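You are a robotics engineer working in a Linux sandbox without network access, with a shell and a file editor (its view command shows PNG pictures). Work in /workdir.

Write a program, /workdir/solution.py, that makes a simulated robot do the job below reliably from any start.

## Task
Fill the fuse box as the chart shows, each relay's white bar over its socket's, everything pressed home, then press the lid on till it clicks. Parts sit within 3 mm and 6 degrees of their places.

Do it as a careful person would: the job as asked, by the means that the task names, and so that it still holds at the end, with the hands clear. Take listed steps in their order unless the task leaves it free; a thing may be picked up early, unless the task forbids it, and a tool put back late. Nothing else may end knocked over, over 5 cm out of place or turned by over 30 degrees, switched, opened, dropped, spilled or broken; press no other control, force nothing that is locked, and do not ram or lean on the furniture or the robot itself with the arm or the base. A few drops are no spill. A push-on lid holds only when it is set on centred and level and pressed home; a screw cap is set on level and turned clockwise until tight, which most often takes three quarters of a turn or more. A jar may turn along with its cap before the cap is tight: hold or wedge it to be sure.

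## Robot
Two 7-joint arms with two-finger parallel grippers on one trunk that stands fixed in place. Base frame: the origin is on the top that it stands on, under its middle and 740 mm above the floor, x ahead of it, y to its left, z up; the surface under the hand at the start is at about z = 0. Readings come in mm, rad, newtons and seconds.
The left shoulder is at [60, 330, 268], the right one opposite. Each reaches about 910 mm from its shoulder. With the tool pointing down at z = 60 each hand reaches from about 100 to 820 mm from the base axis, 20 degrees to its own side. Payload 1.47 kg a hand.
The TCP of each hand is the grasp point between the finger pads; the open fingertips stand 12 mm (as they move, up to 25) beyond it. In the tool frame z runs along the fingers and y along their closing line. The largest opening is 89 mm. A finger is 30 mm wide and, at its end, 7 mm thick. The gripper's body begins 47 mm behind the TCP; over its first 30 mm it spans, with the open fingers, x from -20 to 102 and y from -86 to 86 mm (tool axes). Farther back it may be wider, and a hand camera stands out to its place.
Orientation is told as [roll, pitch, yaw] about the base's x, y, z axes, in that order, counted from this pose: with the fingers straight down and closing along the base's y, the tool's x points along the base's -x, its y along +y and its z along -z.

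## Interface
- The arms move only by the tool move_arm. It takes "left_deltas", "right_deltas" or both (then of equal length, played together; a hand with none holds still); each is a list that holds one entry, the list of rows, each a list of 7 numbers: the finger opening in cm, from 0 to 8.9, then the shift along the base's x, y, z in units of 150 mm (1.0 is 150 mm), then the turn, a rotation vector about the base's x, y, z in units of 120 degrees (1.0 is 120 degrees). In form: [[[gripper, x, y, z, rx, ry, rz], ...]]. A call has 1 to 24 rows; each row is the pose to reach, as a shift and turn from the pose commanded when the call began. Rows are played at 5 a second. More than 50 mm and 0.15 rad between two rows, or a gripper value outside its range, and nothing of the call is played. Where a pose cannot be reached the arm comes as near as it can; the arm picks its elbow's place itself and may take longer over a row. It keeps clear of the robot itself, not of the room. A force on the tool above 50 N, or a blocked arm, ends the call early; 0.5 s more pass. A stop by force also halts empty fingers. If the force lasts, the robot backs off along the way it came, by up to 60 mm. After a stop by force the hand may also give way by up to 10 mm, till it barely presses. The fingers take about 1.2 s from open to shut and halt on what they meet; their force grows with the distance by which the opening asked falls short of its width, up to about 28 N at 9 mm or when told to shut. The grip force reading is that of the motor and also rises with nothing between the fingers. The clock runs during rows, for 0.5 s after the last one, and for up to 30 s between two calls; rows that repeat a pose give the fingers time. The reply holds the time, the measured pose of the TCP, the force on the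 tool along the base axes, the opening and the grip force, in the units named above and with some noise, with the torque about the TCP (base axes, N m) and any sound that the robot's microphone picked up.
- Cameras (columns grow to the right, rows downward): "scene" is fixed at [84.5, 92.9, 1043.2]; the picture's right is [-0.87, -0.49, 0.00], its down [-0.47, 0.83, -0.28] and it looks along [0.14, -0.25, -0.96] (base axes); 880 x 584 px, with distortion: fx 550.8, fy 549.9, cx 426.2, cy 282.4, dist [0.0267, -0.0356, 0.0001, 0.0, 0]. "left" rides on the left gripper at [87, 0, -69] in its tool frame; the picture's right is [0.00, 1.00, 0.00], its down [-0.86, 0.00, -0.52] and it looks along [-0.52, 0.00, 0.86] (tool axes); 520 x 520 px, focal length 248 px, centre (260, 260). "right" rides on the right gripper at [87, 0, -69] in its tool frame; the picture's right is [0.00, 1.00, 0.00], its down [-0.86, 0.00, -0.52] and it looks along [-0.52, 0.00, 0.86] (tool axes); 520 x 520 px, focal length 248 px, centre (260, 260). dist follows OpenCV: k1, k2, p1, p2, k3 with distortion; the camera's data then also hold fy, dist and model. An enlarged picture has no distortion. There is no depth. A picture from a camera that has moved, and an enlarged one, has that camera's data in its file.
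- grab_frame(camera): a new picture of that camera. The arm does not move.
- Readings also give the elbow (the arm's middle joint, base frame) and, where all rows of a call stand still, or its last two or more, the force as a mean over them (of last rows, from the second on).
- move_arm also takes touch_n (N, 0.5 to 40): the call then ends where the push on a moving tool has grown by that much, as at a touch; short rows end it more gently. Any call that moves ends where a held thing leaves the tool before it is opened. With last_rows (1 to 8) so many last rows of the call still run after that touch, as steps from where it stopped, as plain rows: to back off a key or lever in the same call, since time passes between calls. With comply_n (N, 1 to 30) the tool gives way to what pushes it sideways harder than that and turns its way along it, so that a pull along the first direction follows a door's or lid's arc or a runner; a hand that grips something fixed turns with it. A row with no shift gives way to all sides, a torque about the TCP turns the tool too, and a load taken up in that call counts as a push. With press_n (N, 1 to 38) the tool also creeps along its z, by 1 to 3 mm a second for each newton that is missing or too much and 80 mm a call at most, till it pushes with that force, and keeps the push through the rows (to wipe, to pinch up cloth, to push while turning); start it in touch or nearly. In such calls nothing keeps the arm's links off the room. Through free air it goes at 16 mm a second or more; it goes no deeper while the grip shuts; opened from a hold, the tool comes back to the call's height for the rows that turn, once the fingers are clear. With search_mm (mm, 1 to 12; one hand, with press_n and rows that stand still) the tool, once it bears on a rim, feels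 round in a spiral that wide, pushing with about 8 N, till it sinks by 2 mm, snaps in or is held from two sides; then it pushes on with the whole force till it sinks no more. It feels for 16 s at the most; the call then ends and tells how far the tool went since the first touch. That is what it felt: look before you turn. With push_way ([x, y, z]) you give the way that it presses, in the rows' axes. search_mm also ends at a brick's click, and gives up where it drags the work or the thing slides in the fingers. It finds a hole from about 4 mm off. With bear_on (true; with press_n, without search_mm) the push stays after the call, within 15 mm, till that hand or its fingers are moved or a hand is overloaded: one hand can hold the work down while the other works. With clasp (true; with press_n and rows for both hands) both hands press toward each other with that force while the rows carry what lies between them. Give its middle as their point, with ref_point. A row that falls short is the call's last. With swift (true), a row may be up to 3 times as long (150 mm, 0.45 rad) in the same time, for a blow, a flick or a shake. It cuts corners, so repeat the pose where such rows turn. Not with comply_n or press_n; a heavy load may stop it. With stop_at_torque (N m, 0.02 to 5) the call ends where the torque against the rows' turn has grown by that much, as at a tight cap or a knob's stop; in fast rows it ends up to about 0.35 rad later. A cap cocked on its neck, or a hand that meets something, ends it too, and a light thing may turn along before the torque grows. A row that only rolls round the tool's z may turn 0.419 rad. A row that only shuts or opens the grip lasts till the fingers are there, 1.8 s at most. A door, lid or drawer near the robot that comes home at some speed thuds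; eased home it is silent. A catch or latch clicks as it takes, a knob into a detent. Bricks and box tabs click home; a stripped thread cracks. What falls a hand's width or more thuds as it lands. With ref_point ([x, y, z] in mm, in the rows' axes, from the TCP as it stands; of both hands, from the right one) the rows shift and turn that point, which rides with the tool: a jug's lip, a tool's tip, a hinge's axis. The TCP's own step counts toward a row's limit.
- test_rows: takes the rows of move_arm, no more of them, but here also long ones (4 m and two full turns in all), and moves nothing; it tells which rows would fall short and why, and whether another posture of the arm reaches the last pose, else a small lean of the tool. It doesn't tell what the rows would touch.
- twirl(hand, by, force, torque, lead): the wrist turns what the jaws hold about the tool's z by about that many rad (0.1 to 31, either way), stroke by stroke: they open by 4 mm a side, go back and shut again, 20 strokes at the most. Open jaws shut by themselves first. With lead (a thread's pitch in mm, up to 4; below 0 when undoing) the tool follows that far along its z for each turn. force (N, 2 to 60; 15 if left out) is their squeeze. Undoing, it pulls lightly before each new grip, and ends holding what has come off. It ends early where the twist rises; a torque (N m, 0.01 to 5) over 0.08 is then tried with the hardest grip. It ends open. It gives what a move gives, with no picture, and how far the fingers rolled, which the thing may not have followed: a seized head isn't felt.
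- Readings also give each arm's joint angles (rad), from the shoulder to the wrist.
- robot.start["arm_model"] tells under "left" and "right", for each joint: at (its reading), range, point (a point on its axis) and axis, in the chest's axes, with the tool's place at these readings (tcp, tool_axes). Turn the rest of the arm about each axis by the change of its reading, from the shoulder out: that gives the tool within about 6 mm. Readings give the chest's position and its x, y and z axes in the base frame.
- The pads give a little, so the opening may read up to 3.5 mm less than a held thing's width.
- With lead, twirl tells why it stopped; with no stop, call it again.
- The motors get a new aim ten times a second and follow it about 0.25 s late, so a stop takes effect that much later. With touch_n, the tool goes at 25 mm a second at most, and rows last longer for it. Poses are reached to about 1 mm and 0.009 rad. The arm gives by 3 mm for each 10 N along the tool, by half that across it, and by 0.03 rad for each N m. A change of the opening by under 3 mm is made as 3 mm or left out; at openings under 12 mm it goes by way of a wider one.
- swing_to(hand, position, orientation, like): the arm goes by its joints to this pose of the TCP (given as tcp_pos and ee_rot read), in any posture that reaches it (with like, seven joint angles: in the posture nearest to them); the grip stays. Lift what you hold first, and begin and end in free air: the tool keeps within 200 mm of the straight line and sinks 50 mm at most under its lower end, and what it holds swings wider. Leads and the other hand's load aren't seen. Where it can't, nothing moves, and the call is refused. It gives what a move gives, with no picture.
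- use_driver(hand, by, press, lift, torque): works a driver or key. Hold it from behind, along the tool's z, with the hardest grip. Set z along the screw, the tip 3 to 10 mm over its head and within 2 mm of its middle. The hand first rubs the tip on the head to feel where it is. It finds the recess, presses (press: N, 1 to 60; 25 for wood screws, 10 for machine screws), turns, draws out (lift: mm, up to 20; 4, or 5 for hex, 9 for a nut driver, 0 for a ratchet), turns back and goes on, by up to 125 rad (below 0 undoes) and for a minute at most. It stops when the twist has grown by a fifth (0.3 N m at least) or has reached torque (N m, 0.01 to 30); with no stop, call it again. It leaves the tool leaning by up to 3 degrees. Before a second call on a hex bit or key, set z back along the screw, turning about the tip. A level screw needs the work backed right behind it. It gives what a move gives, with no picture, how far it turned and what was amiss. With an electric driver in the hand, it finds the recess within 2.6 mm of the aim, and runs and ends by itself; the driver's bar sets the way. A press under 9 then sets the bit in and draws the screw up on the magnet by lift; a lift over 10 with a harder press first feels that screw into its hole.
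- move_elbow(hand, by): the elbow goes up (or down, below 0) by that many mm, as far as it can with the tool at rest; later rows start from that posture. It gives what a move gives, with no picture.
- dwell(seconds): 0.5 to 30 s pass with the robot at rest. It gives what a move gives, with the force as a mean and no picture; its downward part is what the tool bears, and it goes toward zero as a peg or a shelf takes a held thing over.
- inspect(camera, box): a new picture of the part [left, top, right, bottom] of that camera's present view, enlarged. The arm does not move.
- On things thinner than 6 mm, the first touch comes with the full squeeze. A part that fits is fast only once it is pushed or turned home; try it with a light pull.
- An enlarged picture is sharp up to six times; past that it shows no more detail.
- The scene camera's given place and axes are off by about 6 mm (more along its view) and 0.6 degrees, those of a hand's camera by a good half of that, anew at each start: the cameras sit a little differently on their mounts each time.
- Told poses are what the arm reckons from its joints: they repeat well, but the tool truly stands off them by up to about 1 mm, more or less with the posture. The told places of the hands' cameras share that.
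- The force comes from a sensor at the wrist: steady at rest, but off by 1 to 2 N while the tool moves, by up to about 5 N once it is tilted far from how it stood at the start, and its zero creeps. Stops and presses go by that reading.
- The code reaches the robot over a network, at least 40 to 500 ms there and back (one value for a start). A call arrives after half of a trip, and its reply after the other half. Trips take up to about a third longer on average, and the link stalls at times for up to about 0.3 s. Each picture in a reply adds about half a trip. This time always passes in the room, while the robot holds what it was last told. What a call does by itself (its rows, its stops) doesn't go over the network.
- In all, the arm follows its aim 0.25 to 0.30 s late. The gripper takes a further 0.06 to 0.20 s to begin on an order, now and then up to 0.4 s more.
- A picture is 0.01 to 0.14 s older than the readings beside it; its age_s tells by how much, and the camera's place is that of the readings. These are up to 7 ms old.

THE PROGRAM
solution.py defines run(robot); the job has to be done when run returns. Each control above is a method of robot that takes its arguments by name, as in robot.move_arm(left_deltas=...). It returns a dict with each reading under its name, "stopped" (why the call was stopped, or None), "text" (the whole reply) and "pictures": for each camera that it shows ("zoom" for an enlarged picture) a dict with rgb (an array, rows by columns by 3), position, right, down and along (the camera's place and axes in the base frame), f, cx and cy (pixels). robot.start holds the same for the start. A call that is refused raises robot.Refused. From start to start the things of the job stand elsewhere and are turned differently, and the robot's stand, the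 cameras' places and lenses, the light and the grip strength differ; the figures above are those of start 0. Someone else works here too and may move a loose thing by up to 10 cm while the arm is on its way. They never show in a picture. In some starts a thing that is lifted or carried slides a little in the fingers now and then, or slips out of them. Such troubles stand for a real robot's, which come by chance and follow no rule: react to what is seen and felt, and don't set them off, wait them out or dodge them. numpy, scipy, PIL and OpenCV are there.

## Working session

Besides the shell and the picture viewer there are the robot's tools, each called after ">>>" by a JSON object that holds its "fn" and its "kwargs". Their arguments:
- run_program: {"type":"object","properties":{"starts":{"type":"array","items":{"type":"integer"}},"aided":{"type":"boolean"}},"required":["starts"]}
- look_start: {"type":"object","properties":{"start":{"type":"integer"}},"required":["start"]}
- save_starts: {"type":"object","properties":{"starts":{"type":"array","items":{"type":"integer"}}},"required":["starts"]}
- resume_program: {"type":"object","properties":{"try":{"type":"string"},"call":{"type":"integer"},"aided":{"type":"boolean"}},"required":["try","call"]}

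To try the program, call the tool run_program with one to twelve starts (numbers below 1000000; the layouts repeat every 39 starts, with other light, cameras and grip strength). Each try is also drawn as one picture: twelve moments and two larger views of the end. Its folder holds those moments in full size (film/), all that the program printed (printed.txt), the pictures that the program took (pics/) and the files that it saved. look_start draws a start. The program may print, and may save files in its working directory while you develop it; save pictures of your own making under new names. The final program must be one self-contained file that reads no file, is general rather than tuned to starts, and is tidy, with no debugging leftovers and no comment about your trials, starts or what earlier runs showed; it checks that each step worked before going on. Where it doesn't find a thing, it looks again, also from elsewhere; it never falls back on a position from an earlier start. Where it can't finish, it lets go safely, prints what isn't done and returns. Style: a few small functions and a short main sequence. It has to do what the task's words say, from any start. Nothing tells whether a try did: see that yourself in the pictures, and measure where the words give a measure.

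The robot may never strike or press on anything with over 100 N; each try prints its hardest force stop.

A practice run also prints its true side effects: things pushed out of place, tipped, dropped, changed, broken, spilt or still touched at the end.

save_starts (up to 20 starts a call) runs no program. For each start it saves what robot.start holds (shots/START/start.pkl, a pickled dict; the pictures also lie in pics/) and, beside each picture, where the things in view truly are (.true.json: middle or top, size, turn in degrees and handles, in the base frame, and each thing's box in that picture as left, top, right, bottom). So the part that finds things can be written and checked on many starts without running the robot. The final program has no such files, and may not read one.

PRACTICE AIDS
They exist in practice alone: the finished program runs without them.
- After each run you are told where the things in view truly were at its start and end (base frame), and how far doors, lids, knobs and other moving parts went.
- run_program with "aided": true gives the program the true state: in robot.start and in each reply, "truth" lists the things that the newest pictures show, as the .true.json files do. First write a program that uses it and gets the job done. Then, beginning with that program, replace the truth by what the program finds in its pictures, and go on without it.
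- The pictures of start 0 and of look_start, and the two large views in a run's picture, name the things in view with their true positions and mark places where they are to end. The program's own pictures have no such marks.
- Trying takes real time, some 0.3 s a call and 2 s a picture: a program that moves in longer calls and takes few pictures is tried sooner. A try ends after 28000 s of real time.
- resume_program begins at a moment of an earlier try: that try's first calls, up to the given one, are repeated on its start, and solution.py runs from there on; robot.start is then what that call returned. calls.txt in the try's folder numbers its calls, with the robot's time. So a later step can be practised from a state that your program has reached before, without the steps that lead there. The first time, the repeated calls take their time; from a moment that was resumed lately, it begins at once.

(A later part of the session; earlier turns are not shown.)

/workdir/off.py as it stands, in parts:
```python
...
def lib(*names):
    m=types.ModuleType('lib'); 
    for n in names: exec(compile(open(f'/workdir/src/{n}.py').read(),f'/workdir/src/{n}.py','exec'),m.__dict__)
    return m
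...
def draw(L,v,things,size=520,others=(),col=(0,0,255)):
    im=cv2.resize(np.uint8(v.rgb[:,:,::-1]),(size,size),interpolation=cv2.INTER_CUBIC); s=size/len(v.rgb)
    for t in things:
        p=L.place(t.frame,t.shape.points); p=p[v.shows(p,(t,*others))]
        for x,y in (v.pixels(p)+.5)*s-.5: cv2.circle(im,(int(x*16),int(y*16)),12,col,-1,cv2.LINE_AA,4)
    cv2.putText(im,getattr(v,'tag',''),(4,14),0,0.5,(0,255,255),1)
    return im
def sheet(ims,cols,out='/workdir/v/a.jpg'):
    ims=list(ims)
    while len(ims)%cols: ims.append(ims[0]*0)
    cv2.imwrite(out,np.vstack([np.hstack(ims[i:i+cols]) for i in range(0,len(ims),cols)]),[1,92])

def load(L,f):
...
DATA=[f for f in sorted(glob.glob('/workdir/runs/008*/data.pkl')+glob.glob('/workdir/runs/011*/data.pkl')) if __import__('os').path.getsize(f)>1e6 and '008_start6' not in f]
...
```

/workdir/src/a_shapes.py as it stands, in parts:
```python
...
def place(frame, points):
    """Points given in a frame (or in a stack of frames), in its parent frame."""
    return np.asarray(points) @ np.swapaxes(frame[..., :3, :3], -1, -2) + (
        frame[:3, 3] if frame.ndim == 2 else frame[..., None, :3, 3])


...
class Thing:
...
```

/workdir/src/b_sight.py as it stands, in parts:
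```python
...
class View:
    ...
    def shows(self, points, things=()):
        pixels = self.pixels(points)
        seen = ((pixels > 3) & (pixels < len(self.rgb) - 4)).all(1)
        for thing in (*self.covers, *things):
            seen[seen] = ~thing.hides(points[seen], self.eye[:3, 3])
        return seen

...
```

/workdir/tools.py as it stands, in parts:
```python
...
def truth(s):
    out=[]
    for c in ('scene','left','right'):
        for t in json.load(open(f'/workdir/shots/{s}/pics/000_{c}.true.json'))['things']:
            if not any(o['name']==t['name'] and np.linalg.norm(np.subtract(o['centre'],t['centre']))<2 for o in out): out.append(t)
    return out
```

```bash
cd /workdir; cat src/c_arms.py; cat src/x_bench.py src/x_collect.py
```

```text
# ------------------------------------------------------------------- arms

# Balls (centre in the tool frame, radius) that cover the wrist and the gripper.
TOOL_BALLS = np.array([(0, 0, -275, 42), (0, 0, -230, 40), (0, 0, -185, 40), (0, 10, -135, 42), (0, -10, -135, 42),
                       (0, 26, -78, 33), (0, -26, -78, 33), (-42, 0, -100, 24), (95, 0, -82, 23), (55, 0, -107, 16),
                       (0, 45, -45, 18), (0, -45, -45, 18), (0, 20, -12, 17), (0, -20, -12, 17)], float)
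RADII = np.r_[48, 45, 45, 45, 48, 48, 45, 40, 45, 44, 42, 42, 40, 35, 35, 40, TOOL_BALLS[:, 3]]
MARGINS = np.r_[np.full(19, 12), np.full(7, -14), np.full(4, -60)]
UPPER_ARM, FOREARM = slice(0, 5), slice(13, None)
REST = np.array([1.57, -0.3, -2.2, 1.5, -0.25, 1.45, -2.0])


class Arm:
    """Kinematics of one arm; every method takes a stack of postures."""

    def __init__(self, model, chest):
        self.zero, self.limits = np.array(model["at"]), np.array(model["range"]).T
        self.pivots, self.axes = place(chest, model["point"]), unit(np.array(model["axis"]) @ chest[:3, :3].T)
        self.zero_tool = chest @ pose(model["tcp"], Rotation.from_matrix(np.array(model["tool_axes"]).T).as_matrix())
        self.side = np.sign(self.axes[0, 2])

    def chain(self, angles):
        """The tool's pose, and a point on and the way of each joint's axis."""
        frames, pivots, axes = np.tile(np.eye(4), (len(angles), 1, 1)), [], []
        for pivot, axis, angle in zip(self.pivots, self.axes, (angles - self.zero).T[..., None, None]):
            pivots.append(frames[:, :3, :3] @ pivot + frames[:, :3, 3])
            axes.append(frames[:, :3, :3] @ axis)
            cross = np.cross(np.eye(3), axis)
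            frames[:, :3, :3] = frames[:, :3, :3] @ (np.eye(3) + np.sin(angle) * cross + (1 - np.cos(angle)) * cross @ cross)
            frames[:, :3, 3] = pivots[-1] - frames[:, :3, :3] @ pivot
        return frames @ self.zero_tool, np.stack(pivots, 1), np.stack(axes, 1)

    def solve(self, tools, angles, rounds=30):
        """Postures for the tool poses, found from the given ones, and which fit."""
        for _ in range(rounds):
            now, pivots, axes = self.chain(angles)
            miss = offset(now, tools) / [300, 300, 300, 1, 1, 1]
            gain = np.concatenate([np.cross(axes, now[:, None, :3, 3] - pivots) / 300, axes], 2)
            step = (gain @ np.linalg.solve(gain.transpose(0, 2, 1) @ gain + 0.003 * np.eye(6), miss[..., None]))[..., 0]
            step /= np.maximum(1, np.abs(step).max(1, keepdims=True) / 0.5)
            angles = np.clip(angles + step, self.limits[0] + 0.06, self.limits[1] - 0.06)
        return angles, np.linalg.norm(miss, axis=1) < 0.004

    def balls(self, angles):
        tools, pivots, axes = self.chain(angles)
        shoulder, elbow, wrist = pivots[:, 1], pivots[:, 3], pivots[:, 4]
        upper, fore = unit(pivots[:, 2] - shoulder), axes[:, 4] * self.side
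        at_shoulder, at_elbow, at_wrist = (self.side * axes[:, k] for k in (1, 3, 5))
        bend = wrist - 215 * fore
        links = [shoulder, *(shoulder + 80 * at_shoulder + d * upper for d in (0, 70, 140)), shoulder + 170 * upper,
                 shoulder + 240 * upper, elbow, elbow + 40 * at_elbow, elbow - 75 * at_elbow,
                 (elbow + bend) / 2 - 75 * at_elbow, bend - 70 * at_elbow, bend, wrist - 140 * fore,
                 wrist - 70 * fore - 35 * at_wrist, wrist - 60 * at_wrist, wrist]
        return np.concatenate([np.stack(links, 1), place(tools, TOOL_BALLS[:, :3])], 1)

    def room(self, angles, things, other, margins=0):
        """The least room to spare from the bench, the things, the arm itself and the other arm's balls."""
        balls = self.balls(angles)
        gaps = np.min([balls[..., 2]] + [thing.distance(balls.reshape(-1, 3)).reshape(len(balls), -1)
                                         for thing in things], 0) - RADII - margins
        own = ball_gap(balls[:, FOREARM], RADII[FOREARM], balls[:, UPPER_ARM], RADII[UPPER_ARM])
        return np.min([gaps[:, 6:].min(1), own - 5, ball_gap(balls, RADII, other, RADII) - 25], 0)

    def seeds(self, tools):
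        """For each tool pose, elbow-up postures with the wrist either way to solve from."""
        way = tools[:, :3, 3] - 200 * tools[:, :3, 2] - self.pivots[0]
        heading = np.arctan2(way[:, 1], way[:, 0]) * self.side
        table = np.array([(lean, -0.4, -lean, 2.2, roll, bend, twist) for lean in (-0.9, 0, 0.9)
                          for roll, bend in ((0, 1.3), (2.4, -0.8), (-2.4, -0.8)) for twist in (-1.6, 1.6)])
        return table + heading[:, None, None] * np.eye(7)[0]


def ball_gap(balls, radii, others, other_radii):
    return (np.linalg.norm(balls[:, :, None] - others[:, None], axis=3) - radii[:, None] - other_radii).min((1, 2))


class Hand:
    """One arm with its gripper and camera, moving among the things of a bench."""

    def __init__(self, bench, name):
        start = bench.reading
        self.bench, self.name = bench, name
        self.arm = Arm(start["arm_model"][name], pose(start["chest position"], np.array(start["chest axes"]).T))
        self.mount, self.asked, self.other = np.eye(4), 89, None
        self.rest, self.rest_tool = REST, self.arm.chain(REST[None])[0][0]

    def read(self, what):
        return np.array(self.bench.reading[f"{self.name}_{what}"], float)

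    @property
    def tool(self):
        return pose(self.read("tcp_pos"), Rotation.from_euler("xyz", self.read("ee_rot")).as_matrix()) @ DOWN

    @property
    def angles(self):
        return self.read("joint angles")

    def postures(self, paths, now=None):
        """For each path of tool poses, the cost of the best posture to begin it
        with (infinite if there is none), and that posture."""
        paths, now = np.asarray(paths), self.angles if now is None else now
        seeds = np.concatenate([self.arm.seeds(paths[:, 0]), np.tile(now, (len(paths), 1, 1))], 1)
        count, things = seeds.shape[1], self.bench.large_things()
        aside = self.other.arm.balls(self.other.rest[None])
        angles, cost = seeds.reshape(-1, 7), 0
        for k in range(paths.shape[1]):
            angles, good = self.arm.solve(np.repeat(paths[:, k], count, 0), angles, 8 if k else 30)
            first = angles if k == 0 else first
            slack = np.minimum(angles - self.arm.limits[0], self.arm.limits[1] - angles)
            room = np.full(len(angles), -99.0)
            if good.any():
                room[good] = self.arm.room(angles[good], things, aside, MARGINS)
            here = 12 * np.maximum(0.35 - slack, 0).sum(1) + np.maximum(25 - room, 0) / 6 + np.where(room > 0, 0, np.inf)
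            cost = np.maximum(cost, here + np.maximum(380 - self.arm.chain(angles)[1][:, 3, 2], 0) / 30)
        cost = cost + np.abs(first - now) @ [0.4, 0.4, 0.3, 0.3, 0.4, 0.3, 0.15] + 1.5 * (first[:, 5] < 0) + 4 * (np.abs(first[:, 2]) > 1.4)
        best = cost.reshape(-1, count).argmin(1) + count * np.arange(len(paths))
        return cost[best], first[best]

    def way_room(self, postures, other):
        way = np.vstack([np.linspace(a, b, 16) for a, b in zip(postures, postures[1:])])
        things, balls = self.bench.large_things(), self.other.arm.balls(other[None])
        ends = self.arm.room(way[[0, -1]], things, balls).min()
        heights = self.arm.chain(way)[0][:, 2, 3]
        return min(self.arm.room(way, things, balls).min() - min(20, ends - 3), heights.min() - min(200, *heights[[0, -1]]) + 25)

    def route(self, goal, other):
        """Postures to pass on a clear way to the goal, or None."""
        ends = np.array([self.angles, goal])
        ways = [[]]
        for height in (230, 360):
            tools = self.arm.chain(ends)[0]
            tools[:, 2, 3] = np.maximum(tools[:, 2, 3], height)
            high = self.arm.solve(tools, ends)[0]
            ways += [[high[0]], [high[1]], list(high)]
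        ways += [[self.rest], [high[0], self.rest, high[1]]]
        return next((way for way in ways if self.way_room([ends[0], *way, goal], other) > 0), None)

    def swing(self, tool, angles):
        turned = Rotation.from_matrix((tool @ DOWN)[:3, :3]).as_euler("xyz")
        self.bench.call("swing_to", hand=self.name, position=tool[:3, 3].tolist(), orientation=turned.tolist(),
                        like=angles.tolist())

    def go(self, *path, alone=False):
        """Swing to the path's first pose, in a posture from which the rest can follow.
        The other arm makes way if need be, unless this one is to go alone."""
        cost, goal = self.postures([path])
        if np.isinf(cost[0]):
            raise Setback(f"the {self.name} arm has no posture for {path[-1][:3, 3].round()}")
        if not alone and np.abs(self.other.angles - self.other.rest).max() > 0.2:
            balls = self.other.arm.balls(self.other.angles[None])
            along = self.arm.solve(np.array(path), np.tile(goal, (len(path), 1)), 12)[0]
            if ball_gap(self.arm.balls(np.vstack([along, np.linspace(self.angles, goal[0], 12)[1:]])), RADII, balls, RADII).min() < 30:
                self.other.retire()
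        self.travel(path[0], goal[0])

    def travel(self, tool, goal):
        way = self.route(goal, self.other.angles)
        if way is None:
            raise Setback(f"the {self.name} arm has no clear way to {tool[:3, 3].round()}")
        for angles in way:
            self.swing(self.arm.chain(angles[None])[0][0], angles)
        self.swing(tool, goal)
        self.check_at(tool)

    def retire(self):
        self.travel(self.rest_tool, self.rest)

    def check_at(self, tool, within=4):
        miss = offset(self.tool, tool)
        if self.bench.reading["stopped"] or np.linalg.norm(miss[:3]) > within or np.linalg.norm(miss[3:]) > 0.06:
            raise Setback(f"the {self.name} hand stopped {np.linalg.norm(miss[:3]):.0f} mm short of {tool[:3, 3].round()}"
                          f" ({self.bench.reading['stopped']})")

    def rows(self, *legs):
        """Rows through the legs, each a tool pose and the longest step toward it."""
        rows, last = [], np.zeros(6)
        for tool, pace in legs:
            step = offset(self.tool, tool)
            count = int(max(np.linalg.norm((step - last)[:3]) / pace, np.linalg.norm((step - last)[3:]) / 0.12)) + 1
            rows += list(np.linspace(last, step, count + 1)[1:])
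            last = step
        return {f"{self.name}_deltas": [[[self.asked / 10, *(row[:3] / 150).tolist(), *np.degrees(row[3:] / 120).tolist()]
                                         for row in rows]]}

    def can_glide(self, *tools):
        return "fall short" not in self.bench.ask("test_rows", **self.rows(*((tool, 40) for tool in tools)))["text"]

    def glide(self, *legs, **stops):
        self.bench.call("move_arm", **self.rows(*legs), **stops)

    def grip(self, opening):
        self.asked = float(np.clip(opening, 0, 89))
        self.bench.call("move_arm", **{f"{self.name}_deltas": [[[self.asked / 10, 0, 0, 0, 0, 0, 0]]]})
        return self.read("opening")

    def look(self, point=None, span=70):
        """A picture of the whole view, or of so many mm around a point; None if that is out of view."""
        if point is None:
            picture = self.bench.ask("grab_frame", camera=self.name)["pictures"][self.name]
        else:
            local = place(inv(self.tool @ CAMERA @ self.mount), point)
            focal = self.bench.focal
            middle, half = 260 + focal * local[:2] / max(local[2], 1), int(np.clip(focal * span / 2 / max(local[2], 1), 44, 260))
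            if np.abs(middle - 260).max() > 255:
                return None
            corner = np.clip(middle - half, 0, 520 - 2 * half).astype(int).tolist()
            picture = self.bench.ask("inspect", camera=self.name,
                                     box=corner + [c + 2 * half for c in corner])["pictures"]["zoom"]
        view = View(picture, self, [Thing(gripper(self.other.read("opening")), self.other.tool), self.bench.seen_feet]
                    + [Balls(hand.arm.balls(hand.angles[None])[0, :21], RADII[:21] + 5) for hand in (self.other,)]
                    + [Balls(self.arm.balls(self.angles[None])[0, :13], RADII[:13] + 5)])
        view.covers.append(Thing(gripper(self.read("opening")), view.told @ inv(CAMERA)))
        return view


def sighting(point, distance, heading, slant):
    """The tool pose whose camera sees a point from a distance, slanted from straight down toward a heading."""
    tool = turn(Z, heading) @ turn(Y, 31.14 - slant) @ DOWN
    return pose(point - distance * (tool @ CAMERA)[:3, 2] - (tool @ CAMERA)[:3, 3]) @ tool

import pickle, time
cv2.setNumThreads(1)
class Bench:
    def __init__(self, robot):
        self.robot, self.reading = robot, robot.start
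        self.focal = robot.start["pictures"]["left"]["f"]
        self.hands = left, right = [Hand(self, name) for name in ("left", "right")]
        left.other, right.other = right, left
        self.feet, self.seen_feet = (robot_feet([hand.arm.pivots[0] for hand in self.hands], berth) for berth in (25, 0))
        self.box = self.holder = self.lid = None; self.chart=Thing(Shape([block(700,0,200,900,0,270)],spacing=900),np.eye(4))
        self.log=[]
    def large_things(self):
        return [t for t in (self.feet, self.box, self.holder, self.lid, self.chart) if t]
    def ask(self, control, **arguments):
        try:
            r=getattr(self.robot, control)(**arguments)
        except self.robot.Refused as refusal:
            raise Setback(f"{control} refused: {refusal}") from None
        self.last=r
        return r
    def call(self, control, **arguments):
        self.reading = self.ask(control, **arguments)

def run(robot):
    np.set_printoptions(precision=1,suppress=True,linewidth=170)
    T0=time.time()
    b=Bench(robot); left,right=b.hands; truth=list(robot.start['truth']); boxes={}
    def look(h,tag,*a):
        v=h.look(*a)
        if v:
            pic=list(b.last['pictures'].values())[0]
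            b.log.append(dict(tag=tag,hand=h.name,pic=pic,other=h.other.tool,open=(h.read('opening'),h.other.read('opening')),q=(left.angles,right.angles),truth=b.last['truth']))
            for t in b.last['truth']:
                if not any(o['name']==t['name'] and np.linalg.norm(np.subtract(o['centre'],t['centre']))<3 for o in truth): truth.append(t)
        return v
    try:
        rows={}
        for h in b.hands:
            d=max(0,360-h.tool[2,3]); rows[h.name+'_deltas']=[[[8.9,0,0,d*k/4/150,0,0,0] for k in range(1,5)]]
        b.call('move_arm',**rows)
        V=[]
        order=b.hands if left.tool[1,3]<-right.tool[1,3] else b.hands[::-1]
        for h in order:
            h.go(sighting(np.array([350,-260*h.arm.side,0]),480,0,15))
        for h in b.hands: V.append(look(h,'over'))
        b.box=locate(BOX,V); b.holder=locate(HOLDER,V,[b.box]); b.lid=locate(LID,V,[b.box,b.holder])
        h=left if b.box.frame[1,3]>0 else right
        h.go(sighting(np.array([600,b.box.frame[1,3]*.5-100*h.arm.side,100]),500,0,50)); b.chart=locate(CHART,[look(h,'chart')],[b.box])
        print([getattr(b,n) and round(float(getattr(b,n).quality),2) for n in ('box','holder','lid','chart')], b.lid and b.lid.frame[:2,3])
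        c=place(b.box.frame,(0,0,35))
        for h in b.hands:
            C=[]
            for hd in (90,-90,0,180):
                if len(C)==2: break
                try: h.go(sighting(c,240,hd,31)); C.append(look(h,'calib',c,230))
                except Setback as e: print(e)
            try: boxes[h.name]=calibrate(h,b.box,C)
            except Setback as e: print(e)
        print([f[:2,3] for f in boxes.values()])
        yc=b.holder.frame[1,3]
        for h in b.hands:
            try: h.go(sighting(np.array([330,yc-30-200*h.arm.side,0]),460,0,15))
            except Setback as e: print(e); continue
        for h in b.hands:
            v=look(h,'survey'); look(h,'cable',place(b.box.frame,(100,-50,10)),100)
            for t in list(truth):
                if ('blade' in t['name'] or 'relay' in t['name']) and (t['centre'][1]-yc+30)*h.arm.side<260: look(h,'zoom '+t['name'],np.array(t['centre']),100)
    except Exception as e:
        import traceback; print(traceback.format_exc()[-150:])
    pickle.dump(dict(log=b.log,truth=truth,boxes=boxes,mounts={h.name:h.mount for h in b.hands},things={n:getattr(b,n) and getattr(b,n).frame for n in ('box','holder','lid','chart')}),open('data.pkl','wb'))
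    print('real',round(time.time()-T0))
```

```bash
cd /workdir; cat off.py; cat tools.py; cat t11.py; cat t12.py; cat both.sh; ls runs; cat dev.py
```

```text
"""offline helpers"""
import pickle,sys,glob,time,types,numpy as np,cv2
np.set_printoptions(precision=2,suppress=True,linewidth=170)
def lib(*names):
    m=types.ModuleType('lib'); 
    for n in names: exec(compile(open(f'/workdir/src/{n}.py').read(),f'/workdir/src/{n}.py','exec'),m.__dict__)
    return m
class FH:
    def __init__(s,name): s.name=name; s.mount=np.eye(4); s.grey=np.ones(3)
def mkview(L,e,hands):
    feet=L.robot_feet([(60,330,268),(60,-330,268)],0)
    v=L.View(e['pic'],hands[e['hand']],[L.Thing(L.gripper(e['open'][1]),e['other']),feet])
    v.covers.append(L.Thing(L.gripper(e['open'][0]),v.told@L.inv(L.CAMERA)))
    v.tag=e['tag']
    return v
def draw(L,v,things,size=520,others=(),col=(0,0,255)):
    im=cv2.resize(np.uint8(v.rgb[:,:,::-1]),(size,size),interpolation=cv2.INTER_CUBIC); s=size/len(v.rgb)
    for t in things:
        p=L.place(t.frame,t.shape.points); p=p[v.shows(p,(t,*others))]
        for x,y in (v.pixels(p)+.5)*s-.5: cv2.circle(im,(int(x*16),int(y*16)),12,col,-1,cv2.LINE_AA,4)
    cv2.putText(im,getattr(v,'tag',''),(4,14),0,0.5,(0,255,255),1)
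    return im
def sheet(ims,cols,out='/workdir/v/a.jpg'):
    ims=list(ims)
    while len(ims)%cols: ims.append(ims[0]*0)
    cv2.imwrite(out,np.vstack([np.hstack(ims[i:i+cols]) for i in range(0,len(ims),cols)]),[1,92])

def load(L,f):
    d=pickle.load(open(f,'rb')); H={n:FH(n) for n in ('left','right')}
    for n in H: H[n].mount=d['mounts'][n]
    V=[mkview(L,e,H) for e in d['log']]
    import tools; st=tools.start(0); A=[L.Arm(st['arm_model'][n],L.pose(st['chest position'])) for n in ('left','right')]
    for v,e in zip(V,d['log']):
        for k,n in enumerate(('left','right')):
            m=13 if n==e['hand'] else 21; v.covers.append(L.Balls(A[k].balls(e['q'][k][None])[0,:m],L.RADII[:m]+5))
    for v in V[:2]: v.hand.grey=np.median(v.rgb[v.bench_mask()],0)
    box=L.Thing(L.BOX,d['boxes']['left']); hol=L.fit(L.Thing(L.HOLDER,d['things']['holder']),[v for v in V if v.tag=='survey'],(8,5,3,2))
    lid=L.Thing(L.LID,d['things']['lid']); chart=L.Thing(L.CHART,d['things']['chart'])
    T=[t for t in d['truth'] if 'blade' in t['name'] or 'relay' in t['name']]
    return d,V,box,hol,lid,chart,T
def truthR(L,t): return L.turn(L.Z,t['yaw'])@L.turn(L.Y,t.get('tilt',0))
DATA=[f for f in sorted(glob.glob('/workdir/runs/008*/data.pkl')+glob.glob('/workdir/runs/011*/data.pkl')) if __import__('os').path.getsize(f)>1e6 and '008_start6' not in f]
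cv2.setNumThreads(1)

def shapes_for(L,c): return [L.RELAY] if c=='black' else [L.FUSE,L.RELAY] if c in ('yellow','blue') else [L.FUSE]
def tcol(t): return {'lamp':'black','flasher':'yellow','horn':'blue'}.get(t['name'].split()[0],t['name'].split()[0])
import pickle, json, numpy as np, cv2
def start(s): return pickle.load(open(f'/workdir/shots/{s}/start.pkl','rb'))
def truth(s):
    out=[]
    for c in ('scene','left','right'):
        for t in json.load(open(f'/workdir/shots/{s}/pics/000_{c}.true.json'))['things']:
            if not any(o['name']==t['name'] and np.linalg.norm(np.subtract(o['centre'],t['centre']))<2 for o in out): out.append(t)
    return out
from off import *
L=lib('a_shapes','b_sight','b_parts','c_arms')
bad=[];n=0;t0=time.time();S=[]
for f in DATA[int(sys.argv[1])::2]:
    d,V,box,hol,lid,chart,T=load(L,f); sup=[box,hol,L.Thing(L.BOX_FITTINGS,box.frame)]
    for v in V:
        if not v.tag.startswith('zoom'): continue
        c=[t for t in T if t['name']==v.tag[5:]]; t=min(c,key=lambda t:np.abs(v.pixels(np.array(t['centre']))-260).max())
        c=np.array(t['centre'])
        if not v.shows(c[None]+(0,0,3),[box,hol,lid,chart])[0] or not v.shows(c+L.grid([-12,12],[-12,12],5)).all(): continue
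        lab=L.tints(v,hol,[box,lid,chart]); col=tcol(t)
        B=[px for k,px in L.blotches(v,lab) if k==col and np.linalg.norm(px-v.pixels(c))*v.grain(c)<22]
        x,y=np.clip(v.pixels(c).astype(int),130,389)
        if not B:
            print(f[14:-9],t['name'],c,'no blotch'); bad.append(np.uint8(v.rgb[y-130:y+130,x-130:x+130,::-1])); continue
        p=L.recognise(v,lab,col,shapes_for(L,col),L.surface(v,B[0],sup),sup,[lid,chart]); n+=1
        isf=p.shape is L.FUSE
        cen=L.place(p.frame,(0,0,4.45 if isf else 6.65)); err=np.linalg.norm(cen-c)
        ax=np.degrees(np.arccos(np.clip(p.frame[:3,2]@truthR(L,t)[:3,2],-1,1)))
        if t.get('tilt',0)>20 and t['tilt']<150: ax=abs(np.degrees(np.arccos(abs(p.frame[2,2])))-min(t['tilt'],180-t['tilt']))
        if not isf and t.get('tilt',0)<10: ax=max(ax,abs((np.degrees(np.arctan2(p.frame[1,0],p.frame[0,0]))-t['yaw']-90+180)%360-180))
        S.append((err,ax,p.merit,p.clarity,isf))
        if err>4 or ax>6 or isf!=('blade' in t['name']) or p.clarity<.66 or p.lean:
            print(f[14:-9],t['name'],c,t.get('tilt'),'->',isf,cen-c,round(ax),round(p.merit),round(p.clarity,2),p.lean)
            im=draw(L,v,[p],520,[box,hol]); bad.append(im[y-130:y+130,x-130:x+130])
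S=np.array(S);print(n,(time.time()-t0)/n,np.percentile(S[:,:4],[1,5,50,90],axis=0))
pickle.dump(bad,open(f'/tmp/bad{sys.argv[1]}.pkl','wb'))
from off import *
L=lib('a_shapes','b_sight','b_parts','c_arms')
ims=[]
for f in DATA:
    d,V,box,hol,lid,chart,T=load(L,f); sup=[box,hol,L.Thing(L.BOX_FITTINGS,box.frame)]
    seen=set(); line=''
    for v in V:
        if v.tag!='survey': continue
        lab=L.tints(v,hol,[box,lid,chart,sup[2]]); im=np.uint8(v.rgb[:,:,::-1]).copy(); nf=0
        for col,px in L.blotches(v,lab):
            p=L.surface(v,px,sup)
            if not(-30<p[0]<560) or np.abs(p[1]-hol.frame[1,3])>480 or not v.shows(p[None],[lid,chart])[0]: continue
            k=[i for i,t in enumerate(T) if np.linalg.norm(px-v.pixels(np.array(t['centre'])))*v.grain(p)<25]
            seen|=set(k); nf+=not k
            cv2.circle(im,tuple(px.tolist()),9,(0,255,0) if k else (0,0,255),1)
            if not k: cv2.putText(im,col[:3],tuple((px+8).tolist()),0,.4,(0,0,255))
        line+=f' false {nf}'; ims.append(im[:400])
    print(f[14:-9],line,'missed',[(t['name'],t['centre']) for i,t in enumerate(T) if i not in seen])
sheet(ims[::2][:6]+ims[1::2][6:12],4)
export OMP_NUM_THREADS=1 OPENBLAS_NUM_THREADS=1
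python3 $1 0 > /tmp/o0 2>&1 & python3 $1 1 > /tmp/o1 2>&1; wait; cat /tmp/o0 /tmp/o1
python3 -c "
from off import *
b=pickle.load(open('/tmp/bad0.pkl','rb'))+pickle.load(open('/tmp/bad1.pkl','rb'))
if b: sheet(b[:28],7)"
002_start1
004_start1
005_start1
006_start1
007_start0
007_start2
008_start0
008_start1
008_start2
008_start3
008_start4
008_start5
008_start6
008_start7
009_start4
010_start5
011_start0
011_start11
011_start19
011_start25
011_start29
011_start3
011_start30
011_start33
011_start37
011_start6
import numpy as np, pickle, time
from scipy.spatial.transform import Rotation as Rot
R0=np.diag([-1.,1,-1])
CAMP=np.array([87.,0,-69]); CAMR=np.array([[0,1,0],[-0.856,0,-0.517],[-0.517,0,0.856]]).T
def rv(v): return Rot.from_rotvec(v).as_matrix()
def Rz(d): return rv([0,0,np.radians(d)])
def Ry(d): return rv([0,np.radians(d),0])
def Rx(d): return rv([np.radians(d),0,0])
def eul(R): return Rot.from_matrix(R@R0).as_euler('xyz').tolist()
class Bot:
    def __init__(s,robot):
        s.r=robot; s.st=robot.start; s.open={h:robot.start[h+'_opening'] for h in ('left','right')}; s.log=[]
    def pose(s,h): return np.array(s.st[h+'_tcp_pos']), Rot.from_euler('xyz',s.st[h+'_ee_rot']).as_matrix()@R0
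    def swing(s,h,p,R,**k):
        try: s.st=s.r.swing_to(hand=h,position=list(map(float,p)),orientation=eul(R),**k); return True
        except s.r.Refused as e: print('refused',h,np.round(p),e); return False
    def rows(s,h,p,R,g=None,step=30):
        p0,Q=s.pose(h); R=Q if R is None else R
        if g is not None: s.open[h]=g
        d=np.asarray(p)-p0; w=Rot.from_matrix(R@Q.T).as_rotvec()
        n=int(max(1,np.ceil(np.linalg.norm(d)/step),np.ceil(np.linalg.norm(w)/0.14)))
        return [[min(8.9,s.open[h]/10),*(d*i/n/150),*(w*i/n/np.radians(120))] for i in range(1,n+1)]
    def move(s,h,p,R=None,g=None,step=30,**k):
        for _ in range(4):
            rows=s.rows(h,p,R,g,step)
            s.st=s.r.move_arm(**{h+'_deltas':[[list(map(float,r)) for r in rows[:24]]]},**k)
            if len(rows)<=24 or s.st['stopped']: break
        return s.st
    def grip(s,h,g):
        s.open[h]=g; s.st=s.r.move_arm(**{h+'_deltas':[[[g/10,0,0,0,0,0,0]]]}); return s.st
    def snap(s,h,tag,at=None,span=None):
        if at is None: pic=s.r.grab_frame(camera=h)['pictures'][h]
        else:
            p,R=s.pose(h); c=CAMR.T@(R.T@(np.asarray(at)-p)-CAMP); u=260+247.5*c[:2]/c[2]; r=min(260,max(44,247.5*span/2/c[2]))
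            u=np.clip(u,r,520-r)
            pic=s.r.inspect(camera=h,box=[int(u[0]-r),int(u[1]-r),int(u[0]-r)+int(2*r),int(u[1]-r)+int(2*r)])['pictures']['zoom']
        s.log.append(dict(tag=tag,hand=h,pic=pic,poses={a:s.pose(a) for a in ('left','right')},st={k:v for k,v in s.st.items() if k!='pictures'})); return pic
    def save(s): pickle.dump(s.log,open('log.pkl','wb'))
def viewpose(target,dist,yaw,tilt):
    """camera looks at target from dist; tilt = angle of optical axis from straight down (31 = tool vertical)"""
    R=Rz(yaw)@Ry(31.1-tilt)@R0
    c=np.asarray(target)-dist*(R@CAMR[:,2]); return c-R@CAMP,R
```

```bash
cd /workdir; cat runs/006_start1/calls.txt | cut -c1-260 | head -70; cat runs/006_start1/printed.txt | cut -c1-250 | head -80
```

```text
1 4.4 s swing_to
2 8.3 s swing_to
3 9.8 s move_arm
4 11.2 s move_arm
5 12.4 s move_arm
6 13.7 s move_arm
7 13.8 s inspect
8 15.2 s move_arm
9 17.4 s swing_to
10 17.4 s inspect
11 18.8 s move_arm
12 20.7 s swing_to
13 20.8 s inspect
14 20.9 s test_rows
15 22.2 s move_arm
16 23.2 s move_arm
17 23.2 s inspect
18 23.3 s inspect
19 24.5 s move_arm
20 25.6 s move_arm
21 26.8 s move_arm
22 26.8 s inspect
23 26.9 s inspect
24 27.0 s grab_frame
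25 28.6 s swing_to
26 30.5 s swing_to
27 31.7 s move_arm
28 32.5 s move_arm
29 32.6 s inspect
30 33.4 s move_arm
31 34.1 s move_arm
32 34.9 s move_arm
33 35.6 s move_arm
34 36.4 s move_arm
35 37.2 s move_arm
36 37.9 s move_arm
37 38.7 s move_arm
38 39.5 s move_arm
39 40.3 s move_arm
40 41.1 s move_arm
41 41.8 s move_arm
42 42.6 s move_arm
43 43.3 s move_arm
44 44.1 s move_arm
45 44.9 s move_arm
46 45.6 s move_arm
47 46.4 s move_arm
48 47.1 s move_arm
49 47.9 s move_arm
50 48.6 s move_arm
51 48.7 s inspect
52 50.3 s move_arm
53 51.6 s move_arm
54 51.6 s grab_frame
55 51.7 s inspect
open 9.8 [389.7  97.4 146. ] F [-0.1  0.   0.1] open 41.6 0.1 stop None ["left joints allow a turn about the tool's z of: [4.014, -0.873]"] 10.9
down 12.4 [389.1  98.   26.3] F [ 0.2 -0.3  0.4] open 41.6 0.0 stop None ["left joints allow a turn about the tool's z of: [4.014, -0.698]"] 13.2
grip 13.7 [389.2  98.1  26.4] F [ 0.  -0.1  0.6] open 28.7 28.1 stop None ["left joints allow a turn about the tool's z of: [4.014, -0.698]"] 15.1
lift 15.2 [389.2  98.  145.7] F [-0.2  0.  -0.5] open 28.7 27.7 stop None ["left joints allow a turn about the tool's z of: [4.014, -0.873]"] 18.6
present 17.4 [329.8  20.  192.2] F [ 0.8  0.7 -0.4] open 28.7 28.5 stop None [] 22.0
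every row is in reach
near 22.2 [330.8 -31.  214.4] F [-0.1  0.9 -0.1] open 42.0 0.0 stop None ["right joints allow a turn about the tool's z of: [4.712, -2.967]"] 31.9
at 23.2 [329.5 -23.7 207.6] F [-0.6  0.8 -0.2] open 42.0 0.1 stop None ["right joints allow a turn about the tool's z of: [4.712, -2.967]"] 33.1
[329.9 -24.3 207.3]
grip 24.5 [329.8 -24.2 207.8] F [ 0.   0.5 -0.3] open 29.0 27.6 stop None ["right joints allow a turn about the tool's z of: [4.712, -2.967]"] 36.3
grip 24.5 [329.5  19.8 192.3] F [ 0.3  0.5 -0.5] open 28.7 28.1 stop None ["right joints allow a turn about the tool's z of: [4.712, -2.967]"] 36.3
released 25.6 [329.6 -24.1 207.8] F [-0.5  0.6 -0.3] open 29.0 27.8 stop None ["left joints allow a turn about the tool's z of: [4.189, -1.745]"] 38.6
back 26.8 [329.5  55.3 226.9] F [ 0.6  0.6 -0.5] open 42.0 0.1 stop None ["left joints allow a turn about the tool's z of: [4.363, -1.745]"] 40.2
    [([329.0, -3.0, 184.0], -90.0, 42)]
hover 32.5 [ 243.8 -320.    97.8] F [-0.5  0.3  0.1] open 29.0 27.9 stop None ["right joints allow a turn about the tool's z of: [4.887, -2.443]"] 51.1
[ 244.2 -320.3   82.3]
z14 33.4 [ 244.3 -320.5   96.1] F [ 0.2  0.2 -0.1] open 29.0 28.0 stop None ["right joints allow a turn about the tool's z of: [4.887, -2.443]"] 54.0
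z13 34.1 [ 244.5 -320.1   95.1] F [0.2 0.3 0. ] open 29.0 28.0 stop None ["right joints allow a turn about the tool's z of: [4.712, -2.443]"] 55.1
z12 34.9 [ 244.4 -320.    95. ] F [0.2 0.2 0. ] open 29.0 27.7 stop None ["right joints allow a turn about the tool's z of: [4.363, -2.443]"] 56.5
z11 35.6 [ 244.2 -320.9   92.9] F [0.3 1.  0.7] open 29.0 27.5 stop None ["right joints allow a turn about the tool's z of: [4.363, -2.443]"] 57.7
z10 36.4 [ 244.2 -320.9   92.8] F [0.  1.3 0.6] open 29.0 28.1 stop None ["right joints allow a turn about the tool's z of: [4.363, -2.443]"] 58.8
z9 37.2 [ 244.9 -320.1   91.6] F [-0.1 -1.5  2.5] open 29.0 27.9 stop None ["right joints allow a turn about the tool's z of: [4.189, -2.443]"] 60.0
z8 37.9 [ 244.7 -320.7   91.4] F [ 1.1 -0.9  4.2] open 29.0 27.6 stop None ["right joints allow a turn about the tool's z of: [4.189, -2.269]"] 61.1
z7 38.7 [ 244.7 -320.5   90. ] F [ 2.2 -2.2  6.2] open 29.0 27.8 stop None ["right joints allow a turn about the tool's z of: [4.189, -2.269]"] 63.0
z6 39.5 [ 244.4 -320.5   88.9] F [ 4.9 -2.4  4.3] open 29.0 27.9 stop None ["right joints allow a turn about the tool's z of: [4.189, -2.269]"] 64.2
z5 40.3 [ 245.2 -320.5   87.5] F [ 3.6 -2.2  7.3] open 29.0 27.7 stop None ["right joints allow a turn about the tool's z of: [4.189, -2.269]"] 65.8
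z4 41.1 [ 245.3 -320.1   87.2] F [ 6.1 -3.5  5.5] open 29.0 27.8 stop None ["right joints allow a turn about the tool's z of: [4.189, -2.269]"] 67.0
z3 41.8 [ 244.8 -320.7   86.7] F [ 5.4 -1.5 10.7] open 29.0 28.2 stop None ["right joints allow a turn about the tool's z of: [4.189, -2.269]"] 68.5
z2 42.6 [ 244.8 -320.4   86. ] F [ 3.8 -2.9 14.8] open 29.0 28.0 stop None ["right joints allow a turn about the tool's z of: [4.014, -2.269]"] 69.8
z1 43.3 [ 244.4 -320.1   82.1] F [ 7.2 -2.2 10.4] open 29.0 27.7 stop None ["right joints allow a turn about the tool's z of: [4.014, -1.396]", 'heard: snap'] 71.1
z0 44.1 [ 244.5 -320.2   81.9] F [ 7.6 -0.3 10. ] open 29.0 27.5 stop None ["right joints allow a turn about the tool's z of: [4.014, -1.396]"] 73.2
z-1 44.9 [ 244.5 -320.2   81.8] F [ 7.7 -0.2 10. ] open 29.0 27.8 stop None ["right joints allow a turn about the tool's z of: [4.014, -1.396]"] 74.1
z-2 45.6 [ 244.6 -320.4   81.7] F [ 7.6  0.1 14.6] open 29.0 28.1 stop None ["right joints allow a turn about the tool's z of: [4.014, -1.396]"] 75.7
z-3 46.4 [ 244.6 -320.4   81.2] F [ 5.5  0.3 20.8] open 29.0 27.6 stop None ["right joints allow a turn about the tool's z of: [4.014, -1.396]"] 77.0
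z-4 47.1 [ 244.6 -320.5   79.6] F [ 6.4  2.2 24.2] open 29.0 27.7 stop None ["right joints allow a turn about the tool's z of: [4.014, -1.396]"] 78.2
z-5 47.9 [ 244.4 -320.    76.1] F [ 8.   0.  20.3] open 29.0 28.1 stop None ["right joints allow a turn about the tool's z of: [4.014, -1.396]"] 79.5
z-6 48.6 [ 244.4 -320.2   76.1] F [ 8.6  2.2 19.1] open 29.0 28.1 stop None ["right joints allow a turn about the tool's z of: [4.014, -1.396]"] 80.4
rel 50.3 [ 244.4 -320.2   76.2] F [ 0.1  0.2 -0.1] open 42.3 0.1 stop None ["right joints allow a turn about the tool's z of: [4.363, -2.443]"] 83.9
    [([244.0, -321.0, 51.0], -90.0, 3)]
```

View /workdir/start0/pics/000_scene.png

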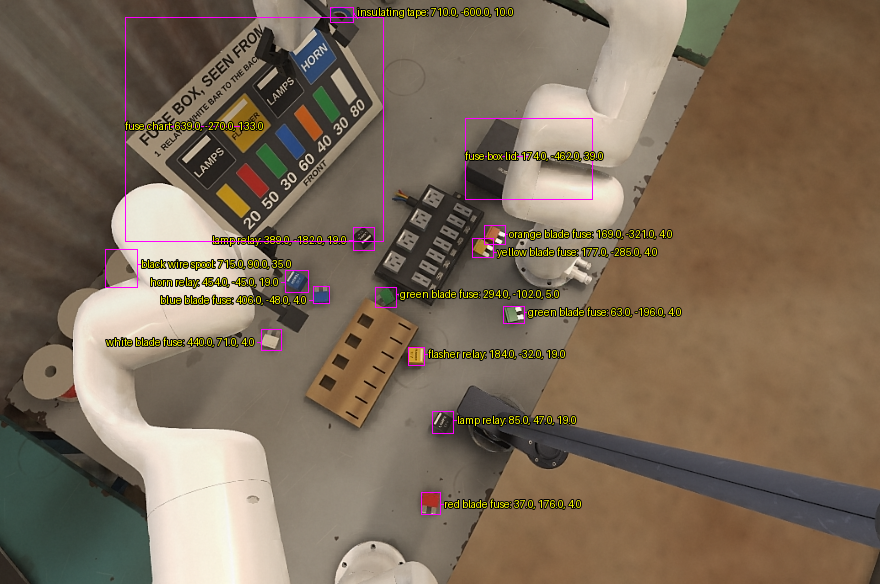

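```bash
cd /workdir; df -h . | tail -1; du -sh runs; ls runs/011_start0 runs/011_start0/pics | head -20; head -12 runs/011_start0/calls.txt; python3 -c "
from tools import *
import collections
D=collections.defaultdict(list)
for s in range(39):
    for t in truth(s):
        if 'blade' not in t['name'] and 'relay' not in t['name']: D[t['name']].append(t['centre'])
for k,v in D.items():
    v=np.array(v); print(k,len(v),v.min(0),v.max(0))
"
python3 - <<'E'
from off import *
L=lib('a_shapes','b_sight','b_parts','c_arms')
ims=[]
for f in DATA[:8]:
    d,V,box,hol,lid,chart,T=load(L,f)
    for v in V:
        if v.tag=='cable' and v.shows(L.place(box.frame,(100,-50,10))[None],[box])[0]: ims.append(draw(L,v,[L.Thing(L.BOX_FITTINGS,box.frame)],330,[box]))
sheet(ims[:8],4)
E
```

```text
/dev/vda        252G  2.3G   79G   3% /
697M	runs
runs/011_start0:
calls.txt
data.pkl
film
film.png
pics
printed.txt
solution.py

runs/011_start0/pics:
000_left.json
000_left.png
000_right.json
000_right.png
000_scene.json
000_scene.png
1 1.5 s move_arm
2 3.4 s swing_to
fuse box lid 38 [ 128. -587.   39.] [410. -52.  39.]
fuse chart 39 [ 526. -325.  133.] [648. 162. 133.]
black wire spool 35 [665.  90.  35.] [715. 440.  35.]
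insulating tape 11 [ 660. -600.   10.] [ 710. -250.   10.]
yellow wire spool 19 [685. 200.  35.] [735. 550.  35.]
red wire spool 10 [670. 310.  35.] [720. 610.  35.]
torch 3 [ 650. -710.   22.] [ 700. -410.   22.]
```

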